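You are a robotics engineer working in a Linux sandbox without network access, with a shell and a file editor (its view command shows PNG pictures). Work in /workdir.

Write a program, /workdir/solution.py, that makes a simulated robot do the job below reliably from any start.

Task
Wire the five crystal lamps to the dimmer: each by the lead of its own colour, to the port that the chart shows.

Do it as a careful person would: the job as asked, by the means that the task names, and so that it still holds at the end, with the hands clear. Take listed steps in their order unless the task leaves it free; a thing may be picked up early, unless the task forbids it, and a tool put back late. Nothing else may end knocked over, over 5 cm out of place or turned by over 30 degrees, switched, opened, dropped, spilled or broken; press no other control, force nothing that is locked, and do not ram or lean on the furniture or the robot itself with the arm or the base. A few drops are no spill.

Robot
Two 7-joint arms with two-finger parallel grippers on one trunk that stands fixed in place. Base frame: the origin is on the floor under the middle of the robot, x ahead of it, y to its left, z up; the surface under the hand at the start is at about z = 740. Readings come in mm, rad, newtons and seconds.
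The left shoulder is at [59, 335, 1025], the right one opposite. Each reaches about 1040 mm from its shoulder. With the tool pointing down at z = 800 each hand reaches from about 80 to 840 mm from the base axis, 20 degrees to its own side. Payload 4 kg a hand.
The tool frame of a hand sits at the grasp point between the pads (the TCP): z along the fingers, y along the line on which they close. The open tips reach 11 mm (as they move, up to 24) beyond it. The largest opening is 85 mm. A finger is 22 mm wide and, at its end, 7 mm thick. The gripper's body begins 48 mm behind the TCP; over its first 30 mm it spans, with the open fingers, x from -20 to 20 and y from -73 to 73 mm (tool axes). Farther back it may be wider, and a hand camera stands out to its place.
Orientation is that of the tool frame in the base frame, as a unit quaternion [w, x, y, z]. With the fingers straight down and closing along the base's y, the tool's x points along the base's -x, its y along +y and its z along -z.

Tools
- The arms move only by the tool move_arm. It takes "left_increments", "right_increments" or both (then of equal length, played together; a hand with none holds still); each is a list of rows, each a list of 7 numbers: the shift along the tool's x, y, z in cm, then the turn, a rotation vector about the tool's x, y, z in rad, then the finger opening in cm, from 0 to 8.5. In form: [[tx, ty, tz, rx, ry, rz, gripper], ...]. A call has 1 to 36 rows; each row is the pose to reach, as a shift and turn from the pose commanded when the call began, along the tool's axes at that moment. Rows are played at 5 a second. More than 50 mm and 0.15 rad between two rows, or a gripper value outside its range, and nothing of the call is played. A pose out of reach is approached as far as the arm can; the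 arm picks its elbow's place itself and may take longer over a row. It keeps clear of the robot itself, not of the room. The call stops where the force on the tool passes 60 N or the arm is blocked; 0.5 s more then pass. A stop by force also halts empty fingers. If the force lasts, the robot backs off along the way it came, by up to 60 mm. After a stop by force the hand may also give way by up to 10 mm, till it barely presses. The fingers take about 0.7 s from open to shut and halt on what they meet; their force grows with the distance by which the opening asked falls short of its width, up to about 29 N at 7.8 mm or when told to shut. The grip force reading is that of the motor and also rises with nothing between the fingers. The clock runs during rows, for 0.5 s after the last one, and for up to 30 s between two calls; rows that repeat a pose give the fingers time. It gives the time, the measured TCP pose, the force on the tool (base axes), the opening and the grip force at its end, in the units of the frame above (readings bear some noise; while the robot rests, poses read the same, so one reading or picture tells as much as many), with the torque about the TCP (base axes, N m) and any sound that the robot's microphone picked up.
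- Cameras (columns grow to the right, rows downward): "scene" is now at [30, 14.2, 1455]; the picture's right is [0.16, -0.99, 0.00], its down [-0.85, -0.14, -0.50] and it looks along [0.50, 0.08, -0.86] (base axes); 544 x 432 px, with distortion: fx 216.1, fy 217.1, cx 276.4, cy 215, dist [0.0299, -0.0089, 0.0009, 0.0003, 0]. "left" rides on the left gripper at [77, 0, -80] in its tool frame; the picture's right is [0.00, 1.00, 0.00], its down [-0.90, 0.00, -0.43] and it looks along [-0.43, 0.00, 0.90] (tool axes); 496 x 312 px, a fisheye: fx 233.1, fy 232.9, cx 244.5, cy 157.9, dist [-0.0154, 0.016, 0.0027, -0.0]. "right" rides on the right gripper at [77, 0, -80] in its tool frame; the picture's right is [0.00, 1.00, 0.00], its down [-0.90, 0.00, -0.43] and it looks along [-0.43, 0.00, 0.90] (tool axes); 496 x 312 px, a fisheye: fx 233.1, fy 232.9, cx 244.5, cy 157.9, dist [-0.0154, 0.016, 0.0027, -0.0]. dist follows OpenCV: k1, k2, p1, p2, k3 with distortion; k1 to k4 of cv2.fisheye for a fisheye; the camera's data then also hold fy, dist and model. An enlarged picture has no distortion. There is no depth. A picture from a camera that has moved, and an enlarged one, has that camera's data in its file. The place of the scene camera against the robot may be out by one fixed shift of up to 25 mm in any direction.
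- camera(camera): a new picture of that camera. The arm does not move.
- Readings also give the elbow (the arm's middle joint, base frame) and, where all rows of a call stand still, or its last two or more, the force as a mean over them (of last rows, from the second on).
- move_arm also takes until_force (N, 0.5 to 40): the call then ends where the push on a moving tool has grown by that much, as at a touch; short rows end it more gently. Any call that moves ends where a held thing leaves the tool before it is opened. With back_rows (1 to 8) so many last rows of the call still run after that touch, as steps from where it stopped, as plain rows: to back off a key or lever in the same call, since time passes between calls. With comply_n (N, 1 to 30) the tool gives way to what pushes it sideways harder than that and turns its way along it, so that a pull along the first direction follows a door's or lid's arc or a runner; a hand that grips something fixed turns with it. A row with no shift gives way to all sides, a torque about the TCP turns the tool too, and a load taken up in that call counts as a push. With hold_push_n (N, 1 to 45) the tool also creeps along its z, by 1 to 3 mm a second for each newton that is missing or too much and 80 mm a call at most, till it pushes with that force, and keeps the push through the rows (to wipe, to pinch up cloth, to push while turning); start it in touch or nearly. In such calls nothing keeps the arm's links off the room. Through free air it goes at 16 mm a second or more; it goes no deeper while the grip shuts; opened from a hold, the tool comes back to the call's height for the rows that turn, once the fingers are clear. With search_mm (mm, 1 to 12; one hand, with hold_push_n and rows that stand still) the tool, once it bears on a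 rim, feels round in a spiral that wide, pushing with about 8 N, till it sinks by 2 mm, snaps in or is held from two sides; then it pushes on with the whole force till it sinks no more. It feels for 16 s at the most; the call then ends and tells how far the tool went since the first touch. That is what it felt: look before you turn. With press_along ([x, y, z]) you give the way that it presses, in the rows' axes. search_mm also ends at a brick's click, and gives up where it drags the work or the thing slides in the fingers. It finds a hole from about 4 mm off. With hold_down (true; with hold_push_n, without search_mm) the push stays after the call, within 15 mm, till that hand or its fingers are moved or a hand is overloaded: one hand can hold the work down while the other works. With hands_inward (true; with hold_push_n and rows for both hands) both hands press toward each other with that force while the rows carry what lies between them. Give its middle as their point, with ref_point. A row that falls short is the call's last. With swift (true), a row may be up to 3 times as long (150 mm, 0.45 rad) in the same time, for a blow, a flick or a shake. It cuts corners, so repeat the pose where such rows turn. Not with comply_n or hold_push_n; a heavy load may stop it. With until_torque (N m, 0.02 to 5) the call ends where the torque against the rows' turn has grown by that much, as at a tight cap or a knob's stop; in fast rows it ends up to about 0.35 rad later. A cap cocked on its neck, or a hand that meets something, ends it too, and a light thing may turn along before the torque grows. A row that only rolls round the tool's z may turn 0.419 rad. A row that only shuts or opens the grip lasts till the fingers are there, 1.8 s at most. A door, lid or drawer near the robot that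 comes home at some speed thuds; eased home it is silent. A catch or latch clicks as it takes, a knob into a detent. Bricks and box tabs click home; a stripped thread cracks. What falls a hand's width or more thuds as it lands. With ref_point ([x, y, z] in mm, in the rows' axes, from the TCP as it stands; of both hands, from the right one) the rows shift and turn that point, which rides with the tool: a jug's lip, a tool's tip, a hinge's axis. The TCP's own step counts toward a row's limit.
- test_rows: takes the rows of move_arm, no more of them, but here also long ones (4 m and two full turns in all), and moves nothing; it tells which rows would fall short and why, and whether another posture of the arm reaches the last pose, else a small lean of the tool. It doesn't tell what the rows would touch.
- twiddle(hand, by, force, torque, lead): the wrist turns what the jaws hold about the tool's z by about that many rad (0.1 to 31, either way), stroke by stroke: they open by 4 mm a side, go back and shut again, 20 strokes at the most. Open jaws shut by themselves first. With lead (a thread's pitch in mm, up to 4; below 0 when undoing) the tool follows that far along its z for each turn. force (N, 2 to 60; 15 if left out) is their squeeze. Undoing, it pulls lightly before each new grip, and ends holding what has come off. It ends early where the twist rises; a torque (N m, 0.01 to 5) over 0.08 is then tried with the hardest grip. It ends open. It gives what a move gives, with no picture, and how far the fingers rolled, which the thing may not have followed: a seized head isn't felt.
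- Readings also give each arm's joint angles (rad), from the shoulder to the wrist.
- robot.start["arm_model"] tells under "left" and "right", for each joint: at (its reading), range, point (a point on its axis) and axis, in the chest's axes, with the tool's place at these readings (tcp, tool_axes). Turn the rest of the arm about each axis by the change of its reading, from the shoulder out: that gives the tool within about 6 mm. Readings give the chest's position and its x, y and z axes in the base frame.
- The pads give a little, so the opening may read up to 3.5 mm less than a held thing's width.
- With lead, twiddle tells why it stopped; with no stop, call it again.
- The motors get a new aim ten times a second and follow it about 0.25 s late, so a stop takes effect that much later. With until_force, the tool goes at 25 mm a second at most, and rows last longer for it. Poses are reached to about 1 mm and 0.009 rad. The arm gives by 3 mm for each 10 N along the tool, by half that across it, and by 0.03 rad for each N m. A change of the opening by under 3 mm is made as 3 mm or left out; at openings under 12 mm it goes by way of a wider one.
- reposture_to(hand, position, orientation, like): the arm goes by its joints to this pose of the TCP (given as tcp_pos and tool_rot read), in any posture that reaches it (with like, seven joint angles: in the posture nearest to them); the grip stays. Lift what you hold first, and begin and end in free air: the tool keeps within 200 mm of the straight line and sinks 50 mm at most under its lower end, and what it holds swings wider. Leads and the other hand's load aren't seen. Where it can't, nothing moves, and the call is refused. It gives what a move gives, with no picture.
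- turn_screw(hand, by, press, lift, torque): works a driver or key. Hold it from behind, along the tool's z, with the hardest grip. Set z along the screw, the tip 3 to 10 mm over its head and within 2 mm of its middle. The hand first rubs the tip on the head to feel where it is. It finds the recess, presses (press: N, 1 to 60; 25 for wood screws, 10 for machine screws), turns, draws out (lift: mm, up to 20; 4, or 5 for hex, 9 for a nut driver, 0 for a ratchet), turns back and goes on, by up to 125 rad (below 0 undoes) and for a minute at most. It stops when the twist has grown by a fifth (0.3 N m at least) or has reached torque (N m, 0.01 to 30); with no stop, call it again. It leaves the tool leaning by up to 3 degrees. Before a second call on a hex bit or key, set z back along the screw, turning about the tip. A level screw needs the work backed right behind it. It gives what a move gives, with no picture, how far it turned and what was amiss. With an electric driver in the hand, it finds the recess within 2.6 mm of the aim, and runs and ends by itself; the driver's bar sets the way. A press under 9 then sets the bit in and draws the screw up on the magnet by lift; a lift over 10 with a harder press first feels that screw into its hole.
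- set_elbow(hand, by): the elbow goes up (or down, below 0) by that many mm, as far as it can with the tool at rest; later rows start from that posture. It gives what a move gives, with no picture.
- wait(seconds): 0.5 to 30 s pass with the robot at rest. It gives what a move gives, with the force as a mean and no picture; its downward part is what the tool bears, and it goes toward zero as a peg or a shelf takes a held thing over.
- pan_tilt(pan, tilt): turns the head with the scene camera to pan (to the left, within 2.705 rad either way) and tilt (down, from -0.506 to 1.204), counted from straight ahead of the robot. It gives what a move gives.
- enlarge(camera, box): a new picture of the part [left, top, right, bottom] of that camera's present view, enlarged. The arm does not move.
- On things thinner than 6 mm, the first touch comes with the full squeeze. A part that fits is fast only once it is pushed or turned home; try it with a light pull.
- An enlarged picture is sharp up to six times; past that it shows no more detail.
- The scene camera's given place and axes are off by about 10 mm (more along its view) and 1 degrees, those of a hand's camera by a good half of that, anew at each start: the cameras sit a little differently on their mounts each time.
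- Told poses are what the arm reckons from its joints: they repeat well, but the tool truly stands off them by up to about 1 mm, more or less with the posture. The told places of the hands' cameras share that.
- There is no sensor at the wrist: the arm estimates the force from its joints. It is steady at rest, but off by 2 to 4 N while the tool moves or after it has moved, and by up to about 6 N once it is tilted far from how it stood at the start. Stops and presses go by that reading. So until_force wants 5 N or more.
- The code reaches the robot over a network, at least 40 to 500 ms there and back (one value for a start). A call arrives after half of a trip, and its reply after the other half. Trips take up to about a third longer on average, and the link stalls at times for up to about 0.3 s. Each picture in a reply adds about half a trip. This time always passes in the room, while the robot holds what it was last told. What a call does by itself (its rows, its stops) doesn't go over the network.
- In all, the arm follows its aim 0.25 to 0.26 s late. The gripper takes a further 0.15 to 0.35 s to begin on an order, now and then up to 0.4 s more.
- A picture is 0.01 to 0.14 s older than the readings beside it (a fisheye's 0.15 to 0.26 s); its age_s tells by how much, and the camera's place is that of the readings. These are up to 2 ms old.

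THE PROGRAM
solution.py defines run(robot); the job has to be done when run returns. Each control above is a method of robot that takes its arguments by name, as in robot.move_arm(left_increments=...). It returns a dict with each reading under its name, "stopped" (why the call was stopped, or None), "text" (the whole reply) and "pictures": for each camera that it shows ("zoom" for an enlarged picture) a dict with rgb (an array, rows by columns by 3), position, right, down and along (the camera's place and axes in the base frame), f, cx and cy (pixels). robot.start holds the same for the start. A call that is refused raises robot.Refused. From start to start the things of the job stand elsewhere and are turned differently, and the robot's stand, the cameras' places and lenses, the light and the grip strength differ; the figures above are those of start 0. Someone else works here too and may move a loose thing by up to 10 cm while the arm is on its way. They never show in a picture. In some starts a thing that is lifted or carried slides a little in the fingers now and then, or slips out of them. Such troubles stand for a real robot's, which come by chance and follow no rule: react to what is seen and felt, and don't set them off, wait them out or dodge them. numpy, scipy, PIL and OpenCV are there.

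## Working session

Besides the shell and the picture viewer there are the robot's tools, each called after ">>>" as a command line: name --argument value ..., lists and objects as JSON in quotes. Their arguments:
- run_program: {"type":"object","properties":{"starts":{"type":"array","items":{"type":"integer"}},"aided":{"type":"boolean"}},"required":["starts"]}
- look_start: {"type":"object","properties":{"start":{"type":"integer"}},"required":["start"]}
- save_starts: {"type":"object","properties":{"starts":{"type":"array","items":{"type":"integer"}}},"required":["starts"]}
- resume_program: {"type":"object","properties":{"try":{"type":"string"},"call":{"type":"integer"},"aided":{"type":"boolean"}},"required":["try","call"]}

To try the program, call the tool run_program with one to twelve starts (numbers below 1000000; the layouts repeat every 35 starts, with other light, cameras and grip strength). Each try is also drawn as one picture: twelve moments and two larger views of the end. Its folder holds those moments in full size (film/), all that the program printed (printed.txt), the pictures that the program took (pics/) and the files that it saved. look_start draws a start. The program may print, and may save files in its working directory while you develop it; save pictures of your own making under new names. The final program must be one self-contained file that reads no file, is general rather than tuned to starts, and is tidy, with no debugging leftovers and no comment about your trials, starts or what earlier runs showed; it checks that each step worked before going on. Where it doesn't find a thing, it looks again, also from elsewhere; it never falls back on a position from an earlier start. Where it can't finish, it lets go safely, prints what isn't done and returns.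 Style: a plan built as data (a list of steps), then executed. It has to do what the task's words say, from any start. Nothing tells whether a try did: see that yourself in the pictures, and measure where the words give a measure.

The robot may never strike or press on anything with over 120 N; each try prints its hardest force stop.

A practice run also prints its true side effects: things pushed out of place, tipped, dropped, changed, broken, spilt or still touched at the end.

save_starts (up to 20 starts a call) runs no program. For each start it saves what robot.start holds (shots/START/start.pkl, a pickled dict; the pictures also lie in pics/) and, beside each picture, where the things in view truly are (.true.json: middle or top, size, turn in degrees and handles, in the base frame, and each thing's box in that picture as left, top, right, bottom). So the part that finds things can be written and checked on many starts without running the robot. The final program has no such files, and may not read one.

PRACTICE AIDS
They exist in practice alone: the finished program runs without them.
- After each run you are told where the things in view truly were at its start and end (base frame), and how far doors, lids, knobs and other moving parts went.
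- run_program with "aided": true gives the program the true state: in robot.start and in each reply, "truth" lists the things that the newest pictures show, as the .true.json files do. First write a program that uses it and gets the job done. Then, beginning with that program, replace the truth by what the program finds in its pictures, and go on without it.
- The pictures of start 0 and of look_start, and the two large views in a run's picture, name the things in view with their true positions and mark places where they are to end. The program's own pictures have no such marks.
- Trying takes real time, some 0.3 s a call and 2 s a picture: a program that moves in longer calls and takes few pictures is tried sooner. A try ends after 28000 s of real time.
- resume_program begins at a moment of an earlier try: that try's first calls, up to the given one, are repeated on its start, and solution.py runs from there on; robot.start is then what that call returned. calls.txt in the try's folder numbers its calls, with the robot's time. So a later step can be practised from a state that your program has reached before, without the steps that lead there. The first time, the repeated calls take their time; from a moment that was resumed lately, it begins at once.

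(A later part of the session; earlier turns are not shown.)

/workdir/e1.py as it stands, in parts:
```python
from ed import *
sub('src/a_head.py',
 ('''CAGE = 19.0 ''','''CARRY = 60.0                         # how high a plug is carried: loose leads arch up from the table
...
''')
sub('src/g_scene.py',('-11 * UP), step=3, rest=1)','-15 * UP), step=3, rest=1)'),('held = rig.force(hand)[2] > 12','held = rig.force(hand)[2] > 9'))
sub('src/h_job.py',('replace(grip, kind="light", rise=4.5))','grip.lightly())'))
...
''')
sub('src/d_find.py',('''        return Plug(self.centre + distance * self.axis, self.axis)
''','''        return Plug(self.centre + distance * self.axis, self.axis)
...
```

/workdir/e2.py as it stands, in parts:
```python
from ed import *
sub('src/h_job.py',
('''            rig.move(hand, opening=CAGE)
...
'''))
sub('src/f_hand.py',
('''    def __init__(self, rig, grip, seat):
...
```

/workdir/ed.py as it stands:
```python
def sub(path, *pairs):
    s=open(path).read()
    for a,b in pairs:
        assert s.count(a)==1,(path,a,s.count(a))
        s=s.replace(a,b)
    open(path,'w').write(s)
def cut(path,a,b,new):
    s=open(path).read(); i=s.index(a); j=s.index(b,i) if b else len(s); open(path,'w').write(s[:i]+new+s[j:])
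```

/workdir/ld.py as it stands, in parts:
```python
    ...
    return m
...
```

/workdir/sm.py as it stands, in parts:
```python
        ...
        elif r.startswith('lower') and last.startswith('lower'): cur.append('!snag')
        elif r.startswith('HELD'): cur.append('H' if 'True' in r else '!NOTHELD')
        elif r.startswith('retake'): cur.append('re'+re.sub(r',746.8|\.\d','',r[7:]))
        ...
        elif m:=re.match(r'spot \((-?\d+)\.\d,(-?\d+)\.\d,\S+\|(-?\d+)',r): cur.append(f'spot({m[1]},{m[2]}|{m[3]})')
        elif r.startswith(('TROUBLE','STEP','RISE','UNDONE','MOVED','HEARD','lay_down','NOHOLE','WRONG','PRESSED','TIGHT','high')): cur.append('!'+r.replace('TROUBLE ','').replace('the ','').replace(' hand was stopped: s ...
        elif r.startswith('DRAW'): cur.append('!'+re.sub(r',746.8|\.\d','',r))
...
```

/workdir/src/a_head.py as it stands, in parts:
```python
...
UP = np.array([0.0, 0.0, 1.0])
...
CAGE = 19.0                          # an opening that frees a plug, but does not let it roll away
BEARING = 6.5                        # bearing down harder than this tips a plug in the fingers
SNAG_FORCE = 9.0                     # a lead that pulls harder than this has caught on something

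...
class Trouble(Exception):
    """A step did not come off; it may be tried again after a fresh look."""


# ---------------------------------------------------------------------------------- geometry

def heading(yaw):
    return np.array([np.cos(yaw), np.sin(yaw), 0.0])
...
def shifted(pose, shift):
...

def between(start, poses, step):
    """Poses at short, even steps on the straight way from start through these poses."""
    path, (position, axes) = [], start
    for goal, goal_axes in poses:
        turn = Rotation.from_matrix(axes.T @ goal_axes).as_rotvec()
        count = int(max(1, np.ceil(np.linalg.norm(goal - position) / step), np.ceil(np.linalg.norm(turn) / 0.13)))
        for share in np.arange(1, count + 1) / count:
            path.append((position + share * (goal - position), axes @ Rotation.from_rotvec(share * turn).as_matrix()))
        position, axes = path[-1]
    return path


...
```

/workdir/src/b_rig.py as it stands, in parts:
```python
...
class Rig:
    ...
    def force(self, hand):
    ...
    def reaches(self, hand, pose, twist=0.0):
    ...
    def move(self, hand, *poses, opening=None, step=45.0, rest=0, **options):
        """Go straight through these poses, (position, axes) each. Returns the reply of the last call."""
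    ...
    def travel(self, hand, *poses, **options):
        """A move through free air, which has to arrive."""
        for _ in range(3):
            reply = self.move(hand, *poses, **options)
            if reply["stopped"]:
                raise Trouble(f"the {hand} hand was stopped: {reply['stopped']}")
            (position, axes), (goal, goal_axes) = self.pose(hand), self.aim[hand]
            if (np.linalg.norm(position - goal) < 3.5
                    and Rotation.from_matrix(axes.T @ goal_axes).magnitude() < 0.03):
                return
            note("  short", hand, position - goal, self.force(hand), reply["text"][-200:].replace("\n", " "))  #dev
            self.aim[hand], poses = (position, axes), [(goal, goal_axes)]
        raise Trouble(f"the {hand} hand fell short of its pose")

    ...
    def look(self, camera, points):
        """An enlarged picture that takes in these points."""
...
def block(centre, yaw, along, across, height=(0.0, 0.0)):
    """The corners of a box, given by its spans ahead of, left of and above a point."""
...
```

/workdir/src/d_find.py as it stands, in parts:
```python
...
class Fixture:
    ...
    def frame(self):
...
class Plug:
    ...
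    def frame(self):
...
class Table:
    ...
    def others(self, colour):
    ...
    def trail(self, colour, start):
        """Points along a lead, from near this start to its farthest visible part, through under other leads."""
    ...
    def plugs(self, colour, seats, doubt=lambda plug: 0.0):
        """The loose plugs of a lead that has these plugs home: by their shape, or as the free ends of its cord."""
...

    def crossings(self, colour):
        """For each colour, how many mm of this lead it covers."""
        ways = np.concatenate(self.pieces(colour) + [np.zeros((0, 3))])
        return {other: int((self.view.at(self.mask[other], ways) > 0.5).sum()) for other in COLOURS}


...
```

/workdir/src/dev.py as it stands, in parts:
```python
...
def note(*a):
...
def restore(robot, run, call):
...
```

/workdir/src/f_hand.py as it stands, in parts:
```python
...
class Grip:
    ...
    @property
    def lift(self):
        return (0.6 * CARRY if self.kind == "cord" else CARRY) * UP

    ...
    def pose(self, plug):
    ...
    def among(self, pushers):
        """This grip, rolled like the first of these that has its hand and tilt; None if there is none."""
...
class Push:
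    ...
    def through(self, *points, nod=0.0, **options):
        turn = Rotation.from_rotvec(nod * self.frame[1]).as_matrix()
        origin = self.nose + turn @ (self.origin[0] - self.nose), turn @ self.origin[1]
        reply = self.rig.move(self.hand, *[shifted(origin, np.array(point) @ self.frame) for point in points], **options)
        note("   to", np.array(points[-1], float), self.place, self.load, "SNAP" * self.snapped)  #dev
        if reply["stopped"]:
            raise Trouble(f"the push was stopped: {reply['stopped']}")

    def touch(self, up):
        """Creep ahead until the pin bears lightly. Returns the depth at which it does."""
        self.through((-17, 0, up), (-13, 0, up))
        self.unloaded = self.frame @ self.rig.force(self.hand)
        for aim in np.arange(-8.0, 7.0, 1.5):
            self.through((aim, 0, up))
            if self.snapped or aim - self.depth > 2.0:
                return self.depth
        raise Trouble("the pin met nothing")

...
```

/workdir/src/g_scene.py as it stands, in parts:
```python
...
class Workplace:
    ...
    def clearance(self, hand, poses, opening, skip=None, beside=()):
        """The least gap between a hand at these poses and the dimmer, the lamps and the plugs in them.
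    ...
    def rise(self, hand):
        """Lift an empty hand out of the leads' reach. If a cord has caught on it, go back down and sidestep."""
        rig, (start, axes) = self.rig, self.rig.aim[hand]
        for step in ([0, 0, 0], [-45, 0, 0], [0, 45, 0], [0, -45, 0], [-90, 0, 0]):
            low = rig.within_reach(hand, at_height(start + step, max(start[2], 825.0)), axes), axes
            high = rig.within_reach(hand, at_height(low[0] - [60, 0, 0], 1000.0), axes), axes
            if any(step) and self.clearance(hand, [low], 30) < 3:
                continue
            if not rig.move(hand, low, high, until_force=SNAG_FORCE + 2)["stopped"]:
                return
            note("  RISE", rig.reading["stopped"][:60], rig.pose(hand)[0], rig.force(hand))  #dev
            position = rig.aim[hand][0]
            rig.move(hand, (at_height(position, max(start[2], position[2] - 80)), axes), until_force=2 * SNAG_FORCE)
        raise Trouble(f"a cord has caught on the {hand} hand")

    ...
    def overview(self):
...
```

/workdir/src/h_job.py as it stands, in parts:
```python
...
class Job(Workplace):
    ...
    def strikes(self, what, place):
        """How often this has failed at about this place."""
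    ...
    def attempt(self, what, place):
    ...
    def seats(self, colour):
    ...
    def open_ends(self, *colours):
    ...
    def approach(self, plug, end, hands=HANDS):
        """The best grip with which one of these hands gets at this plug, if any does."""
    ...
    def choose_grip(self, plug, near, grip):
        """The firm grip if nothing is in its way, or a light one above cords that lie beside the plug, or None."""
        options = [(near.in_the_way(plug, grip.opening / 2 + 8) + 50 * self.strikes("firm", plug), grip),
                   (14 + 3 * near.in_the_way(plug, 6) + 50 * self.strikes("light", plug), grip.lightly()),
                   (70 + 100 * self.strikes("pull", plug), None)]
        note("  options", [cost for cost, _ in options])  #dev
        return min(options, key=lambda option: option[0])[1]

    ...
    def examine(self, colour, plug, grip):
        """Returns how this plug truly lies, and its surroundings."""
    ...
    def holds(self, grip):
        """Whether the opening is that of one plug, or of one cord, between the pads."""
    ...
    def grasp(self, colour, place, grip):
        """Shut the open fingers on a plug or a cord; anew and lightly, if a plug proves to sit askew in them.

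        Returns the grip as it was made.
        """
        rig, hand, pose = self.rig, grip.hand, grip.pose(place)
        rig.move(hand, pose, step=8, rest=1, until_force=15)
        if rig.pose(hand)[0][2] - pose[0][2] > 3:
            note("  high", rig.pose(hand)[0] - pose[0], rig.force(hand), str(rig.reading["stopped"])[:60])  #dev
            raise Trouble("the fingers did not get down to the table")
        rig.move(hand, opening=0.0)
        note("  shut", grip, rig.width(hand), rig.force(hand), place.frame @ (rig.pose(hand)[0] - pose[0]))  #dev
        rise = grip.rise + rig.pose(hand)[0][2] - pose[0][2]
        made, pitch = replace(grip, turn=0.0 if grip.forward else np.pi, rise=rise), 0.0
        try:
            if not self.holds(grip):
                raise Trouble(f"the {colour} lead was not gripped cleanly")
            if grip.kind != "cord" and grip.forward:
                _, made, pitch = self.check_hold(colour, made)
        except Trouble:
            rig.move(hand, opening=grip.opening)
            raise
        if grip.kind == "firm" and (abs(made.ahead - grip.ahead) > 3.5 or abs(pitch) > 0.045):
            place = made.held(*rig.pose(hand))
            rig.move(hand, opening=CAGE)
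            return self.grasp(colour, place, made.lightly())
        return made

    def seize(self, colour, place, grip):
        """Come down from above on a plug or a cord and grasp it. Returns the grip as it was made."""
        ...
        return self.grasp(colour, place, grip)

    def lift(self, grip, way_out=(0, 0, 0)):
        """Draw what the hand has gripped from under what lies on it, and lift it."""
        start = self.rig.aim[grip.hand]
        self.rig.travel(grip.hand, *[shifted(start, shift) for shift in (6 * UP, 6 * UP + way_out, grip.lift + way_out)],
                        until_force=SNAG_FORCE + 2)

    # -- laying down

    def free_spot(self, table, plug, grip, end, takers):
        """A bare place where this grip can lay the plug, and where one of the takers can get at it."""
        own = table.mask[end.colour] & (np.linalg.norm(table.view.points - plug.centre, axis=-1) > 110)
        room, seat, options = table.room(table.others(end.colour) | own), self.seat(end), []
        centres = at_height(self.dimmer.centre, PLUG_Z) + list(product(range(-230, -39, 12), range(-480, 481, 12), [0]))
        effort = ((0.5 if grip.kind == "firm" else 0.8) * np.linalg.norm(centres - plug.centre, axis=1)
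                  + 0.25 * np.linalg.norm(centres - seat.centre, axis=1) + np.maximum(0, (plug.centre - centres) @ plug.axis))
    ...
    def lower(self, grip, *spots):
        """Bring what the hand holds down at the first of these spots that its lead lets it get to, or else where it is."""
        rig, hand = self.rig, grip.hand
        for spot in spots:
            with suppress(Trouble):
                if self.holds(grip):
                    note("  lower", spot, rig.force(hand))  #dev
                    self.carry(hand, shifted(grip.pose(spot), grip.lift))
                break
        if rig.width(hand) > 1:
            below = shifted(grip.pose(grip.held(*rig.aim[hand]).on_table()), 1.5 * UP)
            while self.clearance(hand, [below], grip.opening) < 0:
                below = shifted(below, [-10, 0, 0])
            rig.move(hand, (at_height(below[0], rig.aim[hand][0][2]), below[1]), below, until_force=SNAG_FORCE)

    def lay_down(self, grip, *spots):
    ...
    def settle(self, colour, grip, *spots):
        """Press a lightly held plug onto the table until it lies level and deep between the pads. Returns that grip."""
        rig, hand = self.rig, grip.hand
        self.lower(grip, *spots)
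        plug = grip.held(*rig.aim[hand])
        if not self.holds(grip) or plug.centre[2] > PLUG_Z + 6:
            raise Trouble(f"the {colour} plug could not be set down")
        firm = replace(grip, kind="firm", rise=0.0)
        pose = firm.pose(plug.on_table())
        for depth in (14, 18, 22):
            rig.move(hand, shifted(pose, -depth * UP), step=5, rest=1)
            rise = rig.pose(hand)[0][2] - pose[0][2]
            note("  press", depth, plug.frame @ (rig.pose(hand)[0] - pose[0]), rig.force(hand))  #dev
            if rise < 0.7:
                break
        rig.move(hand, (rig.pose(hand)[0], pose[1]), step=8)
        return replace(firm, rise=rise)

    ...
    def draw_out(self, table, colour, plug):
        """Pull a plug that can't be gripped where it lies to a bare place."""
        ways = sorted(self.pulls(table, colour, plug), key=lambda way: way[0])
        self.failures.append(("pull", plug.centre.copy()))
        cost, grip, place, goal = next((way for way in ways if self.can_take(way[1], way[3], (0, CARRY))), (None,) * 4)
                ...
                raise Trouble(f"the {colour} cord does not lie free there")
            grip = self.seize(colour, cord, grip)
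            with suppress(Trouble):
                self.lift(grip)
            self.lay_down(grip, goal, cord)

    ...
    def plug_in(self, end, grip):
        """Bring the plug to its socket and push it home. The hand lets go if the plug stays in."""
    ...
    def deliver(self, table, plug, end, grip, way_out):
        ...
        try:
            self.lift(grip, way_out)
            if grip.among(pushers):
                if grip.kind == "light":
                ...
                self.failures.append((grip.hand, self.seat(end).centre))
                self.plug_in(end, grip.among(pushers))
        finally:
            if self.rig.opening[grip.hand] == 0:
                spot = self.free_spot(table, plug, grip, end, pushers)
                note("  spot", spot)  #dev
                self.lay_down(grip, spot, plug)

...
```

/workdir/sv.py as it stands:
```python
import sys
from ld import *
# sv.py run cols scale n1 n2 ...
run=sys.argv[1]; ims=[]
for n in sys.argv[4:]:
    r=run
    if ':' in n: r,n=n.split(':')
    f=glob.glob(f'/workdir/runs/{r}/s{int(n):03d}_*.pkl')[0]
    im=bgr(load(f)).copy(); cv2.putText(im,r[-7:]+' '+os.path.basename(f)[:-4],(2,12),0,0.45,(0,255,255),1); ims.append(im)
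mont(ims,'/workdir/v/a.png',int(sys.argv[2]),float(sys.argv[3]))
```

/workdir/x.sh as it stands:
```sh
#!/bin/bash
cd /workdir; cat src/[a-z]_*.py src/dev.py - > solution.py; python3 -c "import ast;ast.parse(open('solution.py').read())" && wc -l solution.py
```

View /workdir/v/a.png

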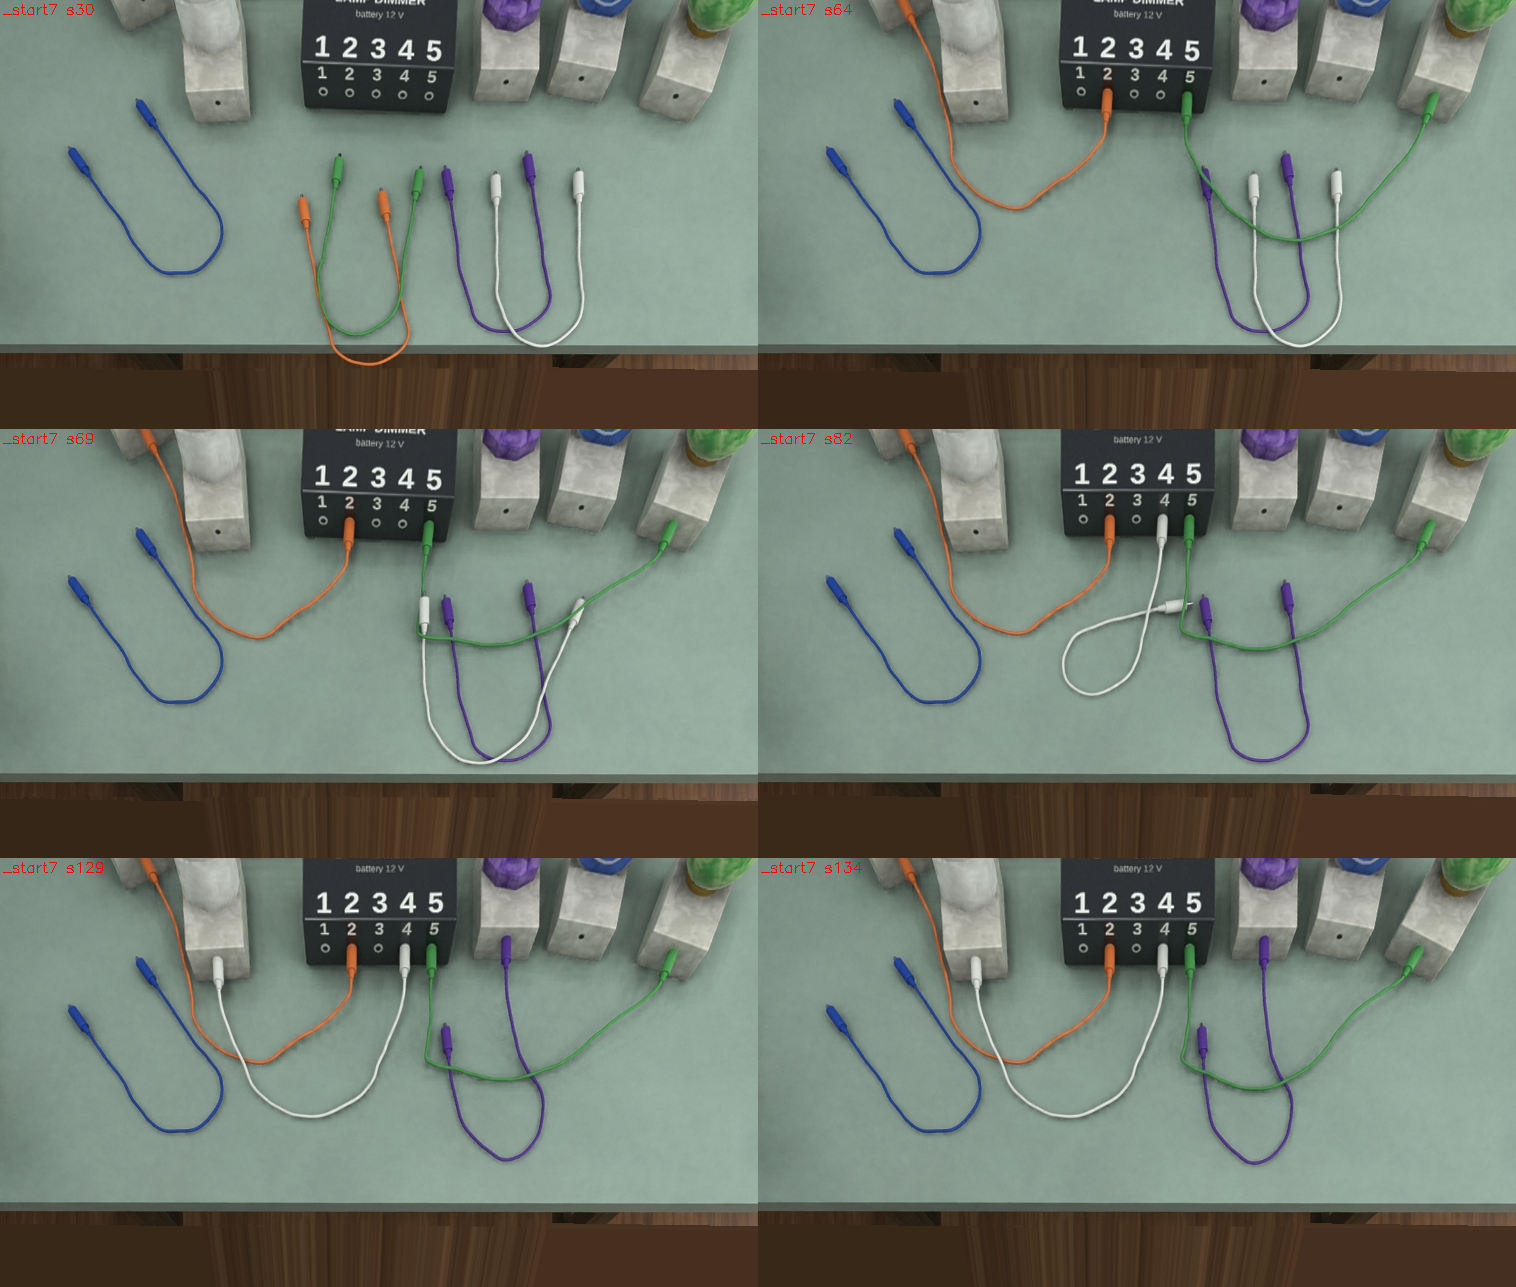

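```bash
cd /workdir && cat > e3.py <<'E'
from ed import *
sub('src/b_rig.py',
('''        """A move through free air, which has to arrive."""''','''        """A move through free air, which has to arrive. The next move makes up for what little it misses by."""'''),
('''            (position, axes), (goal, goal_axes) = self.pose(hand), self.aim[hand]
            if (np''','''            (position, axes), (goal, goal_axes) = self.pose(hand), self.aim[hand]
            self.aim[hand] = position, axes
            if (np'''),
('''            self.aim[hand], poses = (position, axes), [(goal, goal_axes)]
''','''            poses = [(goal, goal_axes)]
'''))
sub('src/f_hand.py',
('''        self.through((-17, 0, up), (-13, 0, up))
''','''        self.through((-17, 0, up), (-13, 0, up))
        self.rig.aim[self.hand] = self.rig.pose(self.hand)
'''))
sub('src/h_job.py',
('''        for depth in (14, 18, 22):
            rig.move(hand, shifted(pose, -depth * UP), step=5, rest=1)
''','''        for depth in (10, 14, 18):
            rig.move(hand, shifted(pose, -depth * UP), opening=EASED, step=5, rest=1)
'''),
('''        rig.move(hand, (rig.pose(hand)[0], pose[1]), step=8)
''','''        rig.move(hand, (rig.pose(hand)[0], pose[1]), opening=0.0, step=8, rest=2)
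'''))
sub('src/a_head.py',('''BEARING = ''','''EASED = 11.0                         # an opening that still holds a plug, but lets it be pressed deeper
BEARING = '''))
E
python3 e3.py; grep -n "self.aim\|rig.aim" src/*.py | wc -l; grep -E "snag|lay_down| row [0-9]" /tmp/all.txt | cut -c1-150 | grep -v "MOVED? blue"; W=150 ./lg.sh 040_start7 211 227;  W=150 ./lg.sh 040_start7 437 454
./x.sh <<'E'
def run(robot):
    job = restore(robot, "040_start7", 437)
    rig = job.rig
    table = job.overview()
    plug = table.plugs("purple", job.seats("purple"))[0]
    end = job.open_ends("purple")[0]
    grip = job.approach(plug, end)
    seen, near = job.examine("purple", plug, grip)
    grip = job.seize("purple", seen, grip)
    hand = grip.hand
    start = rig.aim[hand]
    def show(tag):
        note(tag, rig.pose(hand)[0], rig.force(hand), str(rig.reading["stopped"])[:40])
        rig.look(hand, block(rig.pose(hand)[0] - 40 * UP, 0, (-150, 100), (-130, 130)))
    for h in (60, 100, 140):
        rig.move(hand, shifted(start, h * UP), until_force=6); show("up")
    rig.move(hand, shifted(start, [20, 60, 140]), until_force=6); show("side")
    rig.move(hand, shifted(start, [34, 115, 140]), until_force=6); show("side")
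    rig.move(hand, shifted(start, [34, 115, 1.5]), until_force=6); show("down")
    rig.move(hand, opening=24)
    job.overview()
E
```

```text
19
c201 s63 wh (593,-195|2) l0.17,y-0.4 spot(594,-74|0) !left row 4 (left hand); commanded pose now l
c119 s43 pu (601,-72|29) opt[125.5,14,70] r0.1,light re(577,-15|0) !lay_down right row 5 (right hand); commanded r0.1 =>L 13N
c421 s105 wh (451,-353|-19) opt[252.2,28.2,70] r0.1,light w14.4 p-5.7 re(484,-296|-17) !lay_down right row 1 (right hand); commanded !high [-1.9 0.66 
c438 s110 wh (452,-354|-22) opt[251.2,64,70] r0.1,light p-5.2 spot(424,-416|-22) !lay_down right row 1 (right hand); commanded !right row 3 (right han
c328 s89 gr (561,121|92) opt[176,14,70] l0.1,light p6.9 sh7.0 spot(514,75|22) !lay_down left row 4 (left hand); commanded p
c359 s99 gr (580,-22|32) fill0.84 opt[152,31.2,70] r0.1,light p13.2 re(598,-80|0) !lay_down right row 4 (right hand); commanded r0.1 p12.6 sh-3.4 !gre
c297 s82 pu (579,-88|-12) fill0.80 opt[129.5,162.5,70] !DRAW purple (579,-88|-12) 240 <l0,cord,y3> (555,-135|-166) (365,-135|-131) cord 0.000 l0.1,cor
c273 s76 gr (521,-253|6) r0.1 spot(546,-338|0) !right row 1 (right hand); commanded pose now
c292 s82 gr (547,-338|-1) r0.1 spot(558,-421|0) !TIGHT right 2.5 1 !lay_down right row 1 (right hand); commanded !TIGHT right 0.61 2 !right row 1 (rig
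c312 s88 gr (548,-338|1) opt[50,14,70] r0.1,light re(558,-385|-22) r0.1 spot(558,-433|0) !TIGHT right 0.87 1 !lay_down right row 1 (right hand); comma
c569 s141 bl (505,-34|80) r0.1,y-0.4 H =>3 7N !STEP inspect connections right row 2 (right  !MOVED? purple (788.8,-235.9,770.0|8.1) None !STEP inspect
c266 s75 wh (446,-166|8) opt[100,23,70] l0.1,light re(559,-80|0) l0.1 spot(487,27|0) !left row 5 (left hand); commanded pose now l
c216 s67 t461 loose white [(597.3,-194.4|0.0) (603.3,-310.4|0.0)]
c218 s68 t469 examine white <l0.17,firm,y-0.4> head (597.3,-194.4|0.0) fine (594.1,-195.4|2.3) 0.91 [T [0.94 1.4 0.20] 0.70 90]
c218 s68 t469   options [0 14.0 70]
c221 s68 t477   shut <l0.17,firm,y-0.4> 13.4 [-0.90 -1.7 4.0] [-1.8 -1.2 0.78]
c222 s69 t477   hold 13.4 0 1.8 -0.57 [T [2.4 1.1 0.20] -0.08 90]
c224 s69 t488   spot (595.3,-74.4|0.0)
c224 s69 t488   lower (595.3,-74.4|0.0) [1.7 -4.2 -2.0]
c227 s69 t496 TROUBLE left hand was stopped: stopped in row 4 (left hand): force on tool changed by as much as was asked; commanded pose now lies on r
c442 s132 t1018 loose purple [(608.5,-124.0|7.5)]
c444 s133 t1024 examine purple <l0.1,firm,y0.0> head (608.5,-124.0|7.5) fine (602.8,-126.4|6.5) 0.94 [T [1.2 0.24 0.20] 0.46 90]
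c444 s133 t1024   options [0 14.0 70]
c447 s133 t1032   shut <l0.1,firm,y0.0> 13.4 [1.0 -1.5 0.40] [0.044 -0.12 1.4]
c448 s134 t1032   hold 13.4 0 0.20 0.57 [T [1.00 0.37 0.20] -0.41 90]
c450 s134 t1041   spot (636.5,-14.0|-22.9)
c450 s134 t1041   lower (636.5,-14.0|-22.9) [5.3 -4.1 -2.0]
c451 s134 t1043   lower (602.8,-126.4|6.5) [2.5 -4.6 -3.7]
c454 s134 t1053 TROUBLE left hand was stopped: stopped in row 2 (left hand): force on tool changed by as much as was asked; commanded pose now lies on
1969 solution.py
```

>>> resume_program --try "040_start7" --call 437 --aided true

```text
start 7: the program ran to its end; ended at 1074 s after 30 calls; force stops 0; side effects: none; picture: runs/041_start7/film.png
truly, at the start (base frame, mm): orange lead middle [436.0, -7.0, 742.0]; orange plug middle [562.0, 74.0, 747.0], turned -81.0 degrees; orange plug middle [571.0, -38.0, 747.0], turned -79.0 degrees; white lead middle [464.0, -258.0, 743.0]; white plug middle [595.0, -195.0, 747.0], turned -87.0 degrees; white plug middle [599.0, -311.0, 747.0], turned -88.0 degrees; purple lead middle [482.0, -208.0, 743.0]; purple plug middle [603.0, -127.0, 747.0], turned -80.0 degrees; purple plug middle [624.0, -242.0, 747.0], turned -80.0 degrees; blue lead middle [558.0, 267.0, 743.0]; blue plug middle [633.0, 391.0, 747.0], turned -55.0 degrees; blue plug middle [700.0, 297.0, 747.0], turned -55.0 degrees; green lead middle [479.0, -7.0, 744.0]; green plug middle [619.0, 27.0, 747.0], turned -99.0 degrees; green plug middle [602.0, -85.0, 747.0], turned -100.0 degrees; agate lamp middle [791.0, -316.0, 822.0], turned -101.0 degrees
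truly, at the end (base frame, mm): orange lead middle [652.0, 164.0, 752.0]; orange plug middle [821.0, 285.0, 770.0], turned -64.0 degrees; orange plug middle [694.0, 8.0, 770.0], turned -91.0 degrees; white lead middle [567.0, 59.0, 752.0]; white plug middle [678.0, 189.0, 771.0], turned -87.0 degrees; white plug middle [695.0, -64.0, 769.0], turned -90.0 degrees; purple lead middle [544.0, -162.0, 749.0]; purple plug middle [625.0, -40.0, 756.0], turned -58.0 degrees; purple plug middle [706.0, -202.0, 770.0], turned -90.0 degrees; blue lead middle [558.0, 267.0, 743.0]; blue plug middle [633.0, 391.0, 747.0], turned -55.0 degrees; blue plug middle [700.0, 297.0, 747.0], turned -55.0 degrees; green lead middle [613.0, -195.0, 762.0]; green plug middle [695.0, -99.0, 770.0], turned -93.0 degrees; green plug middle [695.0, -401.0, 770.0], turned -123.0 degrees; end ball middle [514.0, 550.0, 758.0], turned -90.0 degrees
```

```bash
cd /workdir && tail -12 runs/041_start7/log.txt | cut -c1-150; python3 sv.py 041_start7 3 0.55 135 136 137 138 139 140
```

```text
c444 s133 t1024 examine purple <l0.1,firm,y0.0> head (608.5,-124.0,746.8|7.5) fine (603.0,-125.9,746.8|6.6) 0.94 [T [0.96 -0.21 0.20] 0.44 90]
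c447 s133 t1032   shut <l0.1,firm,y0.0> 13.4 [1.8 -1.6 1.5] [-0.049 -0.28 0.72]
c448 s134 t1032   hold 13.4 0.000 -0.000 0.57 [T [-0.06 0.19 0.20] -0.44 90]
c449 s134 t1036 up [600.3 -127.2 824.0] [1.6 -0.80 -1.7] None
c451 s135 t1039 up [600.3 -127.0 863.9] [1.6 -0.60 -0.30] None
c453 s136 t1042 up [601.9 -126.2 887.3] [4.0 -1.7 -2.8] stopped in row 1 (left hand): the force 
c455 s137 t1045 side [606.7 -111.3 892.5] [3.5 -2.2 -3.0] stopped in row 1 (left hand): the force 
c457 s138 t1047 side [608.1 -101.7 893.0] [4.4 -4.2 -4.3] stopped in row 1 (left hand): the force 
c459 s139 t1054 down [628.0 -35.5 797.6] [4.9 -6.7 -2.5] stopped in row 4 (left hand): the force 
c463 s140 t1070   short left [3.7 0.30 9.1] [0.80 -1.5 -0.10] , 1431.9] left joints allow a turn about the tool's z of: [1.396, -5.76] chest position:
c467 s143 t1072 MOVED? green (702.7,-432.5,770.0|-18.2) None
```

View /workdir/v/a.png

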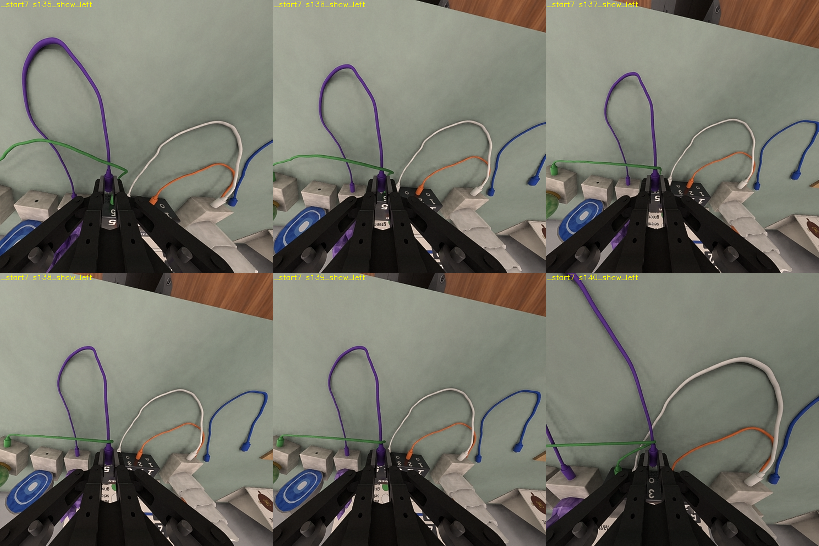

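```bash
cd /workdir && ./x.sh <<'E'
def run(robot):
    job = restore(robot, "040_start7", 437)
    rig = job.rig
    table = job.overview()
    plug = table.plugs("purple", job.seats("purple"))[0]
    end = job.open_ends("purple")[0]
    grip = job.approach(plug, end)
    seen, near = job.examine("purple", plug, grip)
    grip = job.seize("purple", seen, grip)
    hand = grip.hand
    start = rig.aim[hand]
    held = grip.held(*start)
    def at(shift, pitch):
        turn = Rotation.from_rotvec(-pitch * held.frame[1]).as_matrix()
        return held.centre + turn @ (start[0] - held.centre) + np.array(shift) @ held.frame, turn @ start[1]
    def show(tag):
        note(tag, rig.pose(hand)[0], rig.force(hand), str(rig.reading["stopped"])[:40])
        rig.look(hand, block(rig.pose(hand)[0] - 40 * UP, 0, (-150, 100), (-130, 130)))
    rig.move(hand, at([0, 0, 8], 0), at([15, 0, 40], 0.7), until_force=6); show("up")
    rig.move(hand, at([30, 0, 80], 0.8), until_force=6); show("up")
    rig.move(hand, at([30, 60, 90], 0.8), until_force=6); show("side")
    rig.move(hand, at([40, 115, 90], 0.8), until_force=6); show("side")
    rig.move(hand, at([40, 115, 60], 0), until_force=6); show("level")
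    rig.move(hand, at([40, 115, 1.5], 0), until_force=6); show("down")
    rig.move(hand, opening=24)
    job.overview()
E
```

```text
1974 solution.py
```

>>> resume_program --try "040_start7" --call 437 --aided true

```text
start 7: the program ran to its end; ended at 1073 s after 29 calls; force stops 0; side effects: none; picture: runs/042_start7/film.png
truly, at the start (base frame, mm): orange lead middle [436.0, -7.0, 742.0]; orange plug middle [562.0, 74.0, 747.0], turned -81.0 degrees; orange plug middle [571.0, -38.0, 747.0], turned -79.0 degrees; white lead middle [464.0, -258.0, 743.0]; white plug middle [595.0, -195.0, 747.0], turned -87.0 degrees; white plug middle [599.0, -311.0, 747.0], turned -88.0 degrees; purple lead middle [482.0, -208.0, 743.0]; purple plug middle [603.0, -127.0, 747.0], turned -80.0 degrees; purple plug middle [624.0, -242.0, 747.0], turned -80.0 degrees; blue lead middle [558.0, 267.0, 743.0]; blue plug middle [633.0, 391.0, 747.0], turned -55.0 degrees; blue plug middle [700.0, 297.0, 747.0], turned -55.0 degrees; green lead middle [479.0, -7.0, 744.0]; green plug middle [619.0, 27.0, 747.0], turned -99.0 degrees; green plug middle [602.0, -85.0, 747.0], turned -100.0 degrees; agate lamp middle [791.0, -316.0, 822.0], turned -101.0 degrees
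truly, at the end (base frame, mm): orange lead middle [652.0, 164.0, 752.0]; orange plug middle [821.0, 285.0, 770.0], turned -64.0 degrees; orange plug middle [694.0, 8.0, 770.0], turned -91.0 degrees; white lead middle [566.0, 59.0, 752.0]; white plug middle [678.0, 189.0, 771.0], turned -87.0 degrees; white plug middle [695.0, -64.0, 769.0], turned -90.0 degrees; purple lead middle [570.0, -160.0, 751.0]; purple plug middle [643.0, 0.0, 750.0], turned -52.0 degrees; purple plug middle [706.0, -202.0, 770.0], turned -90.0 degrees; blue lead middle [558.0, 267.0, 743.0]; blue plug middle [633.0, 391.0, 747.0], turned -55.0 degrees; blue plug middle [700.0, 297.0, 747.0], turned -55.0 degrees; green lead middle [593.0, -229.0, 756.0]; green plug middle [695.0, -100.0, 769.0], turned -90.0 degrees; green plug middle [689.0, -422.0, 770.0], turned -112.0 degrees; end ball middle [514.0, 550.0, 758.0], turned -90.0 degrees
```

```bash
cd /workdir && tail -8 runs/042_start7/log.txt | cut -c1-150; python3 sv.py 042_start7 3 0.55 135 136 137 138 139 140
```

```text
c447 s133 t1032   shut <l0.1,firm,y0.0> 13.4 [0.70 -0.30 0.10] [-0.55 -0.79 1.2]
c448 s134 t1032   hold 13.4 0.000 1.2 0.57 [T [2.0 0.86 0.20] 0.46 90]
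c449 s134 t1035 up [604.3 -126.8 798.0] [0.80 -1.8 -0.70] None
c451 s135 t1039 up [617.7 -125.0 835.5] [0.60 -0.90 -1.3] None
c453 s136 t1044 side [610.4 -65.6 845.0] [0.000 -2.8 -1.3] None
c455 s137 t1048 side [614.3 -9.7 845.7] [1.6 -1.8 -2.8] None
c457 s138 t1051 level [625.6 -9.2 823.5] [1.7 -1.4 -1.4] None
c459 s139 t1055 down [626.4 -9.3 765.1] [2.3 0.10 0.30] None
```

View /workdir/v/a.png

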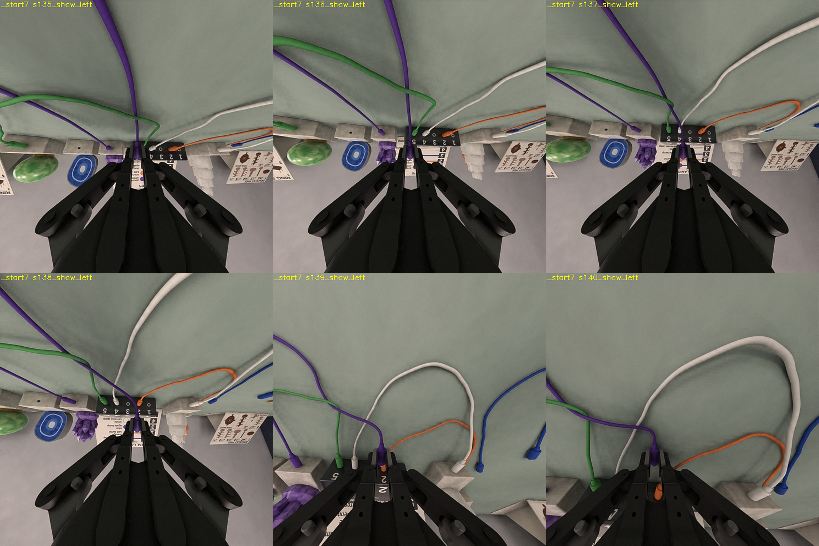

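```bash
cd /workdir && cat > e4.py <<'E'
from ed import *
cut('src/h_job.py','    def lift(self','    # -- laying down','''    def lift(self, grip, way_out=(0, 0, 0), crossed=False):
        """Draw what the hand has gripped from under what lies on it, and lift it.

        A plug whose cord is crossed by another is tipped tail down, so that the other slides off its neck.
        """
        rig, hand = self.rig, grip.hand
        up = shifted(rig.aim[hand], 6 * UP)
        out = shifted(up, way_out)
        plug, way = grip.held(*out), [shifted(out, grip.lift - 6 * UP)]
        for pitch, ahead in product((0.8, 0.6, 0.4) if crossed else (), (30, 0)):
            poses = [shifted(turned(out, plug.centre, -pitch * plug.frame[1]), [share * ahead, 0, up] @ plug.frame)
                     for share, up in ((0.3, 35), (1, 75))]
            if all(rig.reaches(hand, pose) for pose in poses) and self.clearance(hand, poses, 14) > 8:
                note("  tipped", pitch, ahead)  #dev
                way = poses
                break
        rig.travel(hand, up, out, *way, until_force=SNAG_FORCE + 2)

''')
sub('src/a_head.py',('''def between(start''','''def turned(pose, pivot, rotation):
    """This pose, turned about a pivot by a rotation vector."""
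    turn = Rotation.from_rotvec(rotation).as_matrix()
    return pivot + turn @ (pose[0] - pivot), turn @ pose[1]


def between(start'''))
sub('src/f_hand.py',('''        turn = Rotation.from_rotvec(nod * self.frame[1]).as_matrix()
        origin = self.nose + turn @ (self.origin[0] - self.nose), turn @ self.origin[1]
''','''        origin = turned(self.origin, self.nose, nod * self.frame[1])
'''))
sub('src/d_find.py',('''    def crossings(self, colour):''','''    def crossed(self, colour, plug):
        """Whether another lead lies across the cord close behind this plug."""
        return bool((self.view.at(self.others(colour), self.trail(colour, plug.centre)[:100]) > 0.5).any())

    def crossings(self, colour):'''))
sub('src/h_job.py',('''            self.lift(grip, way_out)
''','''            self.lift(grip, way_out, table.crossed(end.colour, plug))
'''),('''[share * ahead, 0, up] @ plug.frame)
                     for share, up in''','''[share * ahead, 0, rise] @ plug.frame)
                     for share, rise in'''))
E
python3 e4.py && ./build.sh && sed -i "s/        elif r.startswith('HELD')/        elif r.startswith('tipped'): cur.append('T'+r[7:].replace(' ','\/'))\n        elif r.startswith('HELD')/" sm.py && python3 sv.py 040_start7 4 0.6 86 87 91 95 109 113 040_start11:54 040_start11:55; W=170 ./lg.sh 040_start7 282 366 'loose|options|MOVED|DRAW|cord|TROUBLE|spot' | awk '{$3=""; print}'
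```

```text
1969 solution.py
c289 s86  examine white <r0.1,firm,y0.0> head (612.5,-84.0|-82.5) fine (610.1,-83.1|-81.1) 0.87 [T [2.0 0.59 0.20] 0.07 90]
c292 s86  shut <r0.1,light,y0.0> 12.5 [-0.90 -1.8 0.50] [-1.3 0.30 3.2]
c293 s87  hold 12.5 0 2.8 -2.3 [T [2.0 0.47 0.20] 0.32 90]
c302 s91  examine white <r0.1,firm,y0.0> head (610.5,-72.0|-82.5) fine (607.2,-67.7|-84.2) 0.93 [T [0.37 0.75 0.20] 0.22 90]
c305 s91  shut <r0.1,light,y0.0> 13.4 [-0.90 -0.20 -0.60] [-0.18 0.029 -0.18]
c306 s92  hold 13.4 0 1.6 1.7 [T [0.46 -0.27 0.20] 0.32 90]
c307 s92  lower (564.5,-50.0|0.0) [1.2 -0.70 -2.7]
c316 s95  short left [-2.7 -2.9 1.6] [-0.30 -0.20 -0.70] ] left joints allow a turn about tool's z of: [0.175, -6.283] chest position: [0.0, 0.1, 1024.7] chest axes
c318 s96  examine white <l0.1,firm,y0.2> head (578.5,-76.0|-60.0) fine (577.6,-76.4|-58.1) 0.93 [T [0.37 1.4 0.20] 0.07 90]
c321 s96  shut <l0.1,light,y0.2> 0 [0 -0.50 8.1] [1.1 -0.18 6.6]
c329 s100  examine white <l0.1,firm,y0.2> head (590.5,-88.0|-60.0) fine (588.1,-89.8|-59.0) 0.82 [T [0.65 0.70 0.20] -0.050 90]
c338 s105  examine white <l0.1,firm,y0.2> head (590.5,-88.0|-60.0) fine (587.9,-89.9|-58.9) 0.82 [T [0.61 0.91 0.20] -0.06 90]
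c344 s106  lower (479.5,-83.2|-23.7) [0.70 -1.0 1.0]
c354 s110  examine white <l0.1,firm,y0.0> head (554.5,-98.0|-22.5) fine (549.9,-98.9|-25.2) 0.93 [T [-0.26 0.86 0.20] 0.15 90]
c357 s110  shut <l0.1,light,y0.0> 2.6 [0.30 -0.80 7.6] [1.4 -1.6 8.0]
c365 s114  examine white <l0.1,firm,y0.0> head (560.5,-92.0|-30.0) fine (556.1,-90.5|-26.8) 0.94 [T [-0.73 1.3 0.20] 0.76 90]
```

View /workdir/v/a.png

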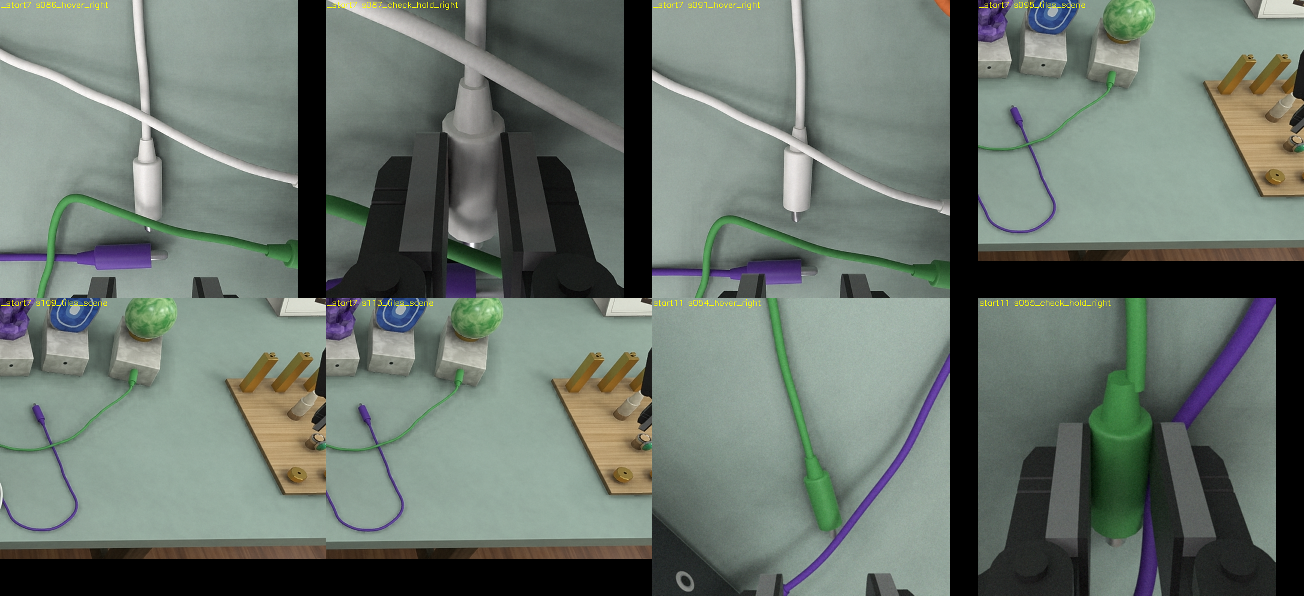

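```bash
cd /workdir && cat > e5.py <<'E'
from ed import *
sub('src/a_head.py',('SNAG_FORCE = 9.0','SNAG_FORCE = 7.0'),
('''after a fresh look."""
''','''after a fresh look."""


class Snag(Trouble):
    """A move through free air was stopped."""
'''))
sub('src/b_rig.py',('raise Trouble(f"the {hand} hand was stopped','note("  SNAG", hand, self.pose(hand)[0], self.force(hand), reply["stopped"][:62])  #dev\n                raise Snag(f"the {hand} hand was stopped'))
sub('src/g_scene.py',('until_force=SNAG_FORCE + 2)["stopped"]','until_force=1.5 * SNAG_FORCE)["stopped"]'),('until_force=2 * SNAG_FORCE','until_force=2.5 * SNAG_FORCE'))
sub('src/h_job.py',
('''(70 + 100 * self.strikes("pull", plug), None)]''','''(70 + 100 * self.strikes("pull", plug) - 60 * self.strikes("snag", plug), None)]'''),
('''        if rig.pose(hand)[0][2] - pose[0][2] > 3:
''','''        if rig.pose(hand)[0][2] - pose[0][2] > (1.4 if grip.kind == "light" else 3):
'''),
('''        rig.travel(hand, up, out, *way, until_force=SNAG_FORCE + 2)''','''        rig.move(hand, up)
        rig.travel(hand, out, *way, until_force=SNAG_FORCE + 1)'''),
('''            with suppress(Trouble):
                if self.holds(grip):''','''            with suppress(Trouble), self.attempt("snag", spots[-1]):
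                if self.holds(grip):'''),
('''below[1]), below, until_force=SNAG_FORCE)''','''below[1]), below, until_force=1.5 * SNAG_FORCE)'''),
('''                self.plug_in(end, grip.among(pushers))
''','''                self.plug_in(end, grip.among(pushers))
        except Snag:
            self.failures.append(("snag", plug.centre))
            self.lay_down(grip, plug)
            raise
'''),
('''            with suppress(Trouble):
                self.lift(grip)
            self.lay_down(grip, goal, cord)''','''            self.lay_down(grip, goal, cord)'''),
('''            grip = self.seize(colour, cord, grip)
''','''            grip = self.seize(colour, cord, grip)
            self.rig.move(grip.hand, shifted(self.rig.aim[grip.hand], grip.lift), until_force=SNAG_FORCE + 1)
'''))
E
python3 e5.py && ./build.sh && sed -i "s/if r.startswith(('TROUBLE',/if r.startswith(('TROUBLE','SNAG',/; s/elif r.startswith(('TROUBLE',/elif r.startswith(('TROUBLE',/" sm.py && sed -i "s/        elif r.startswith('HELD')/        elif m:=re.match(r'SNAG \\\\w+ \\\\[.* (\\\\S+)\\\\] \\\\[(.*)\\\\] stopped in (row \\\\d+) .*?: the (\\\\w+)',r): cur.append(f'!SNAG z{m[1]} F[{m[2]}] {m[3]} {m[4]}')\n        elif r.startswith('TROUBLE') and 'was stopped' in r: pass\n        elif r.startswith('HELD')/" sm.py && grep -n SNAG sm.py | cut -c1-200; grep -n "SNAG_FORCE" src/*.py | cut -c1-160
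```

```text
1978 solution.py
22:        elif m:=re.match(r'SNAG \w+ \[.* (\S+)\] \[(.*)\] stopped in (row \d+) .*?: the (\w+)',r): cur.append(f'!SNAG z{m[1]} F[{m[2]}] {m[3]} {m[4]}')
32:        elif r.startswith(('TROUBLE','SNAG','STEP','RISE','UNDONE','MOVED','HEARD','lay_down','NOHOLE','WRONG','PRESSED','TIGHT','high')): cur.append('!'+r.replace('TROUBLE ','').replace('the ','')
src/a_head.py:33:SNAG_FORCE = 7.0                     # a lead that pulls harder than this has caught on something
src/g_scene.py:73:        self.go(hand, pose, until_force=SNAG_FORCE, rest=1)
src/g_scene.py:83:            if not rig.move(hand, low, high, until_force=1.5 * SNAG_FORCE)["stopped"]:
src/g_scene.py:87:            rig.move(hand, (at_height(position, max(start[2], position[2] - 80)), axes), until_force=2.5 * SNAG_FORCE)
src/h_job.py:200:        rig.travel(hand, out, *way, until_force=SNAG_FORCE + 1)
src/h_job.py:242:            rig.move(hand, (at_height(below[0], rig.aim[hand][0][2]), below[1]), below, until_force=1.5 * SNAG_FORCE)
src/h_job.py:318:            self.rig.move(grip.hand, shifted(self.rig.aim[grip.hand], grip.lift), until_force=SNAG_FORCE + 1)
src/h_job.py:369:        self.go(hand, shifted(grip.pose(self.seat(end, 30)), 34 * UP), until_force=SNAG_FORCE)
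src/h_job.py:370:        rig.travel(hand, grip.pose(self.seat(end, 23)), until_force=SNAG_FORCE, rest=1)
src/h_job.py:389:        rig.travel(grip.hand, shifted(grip.pose(seat), 25 * UP), grip.pose(seat), until_force=SNAG_FORCE)
```

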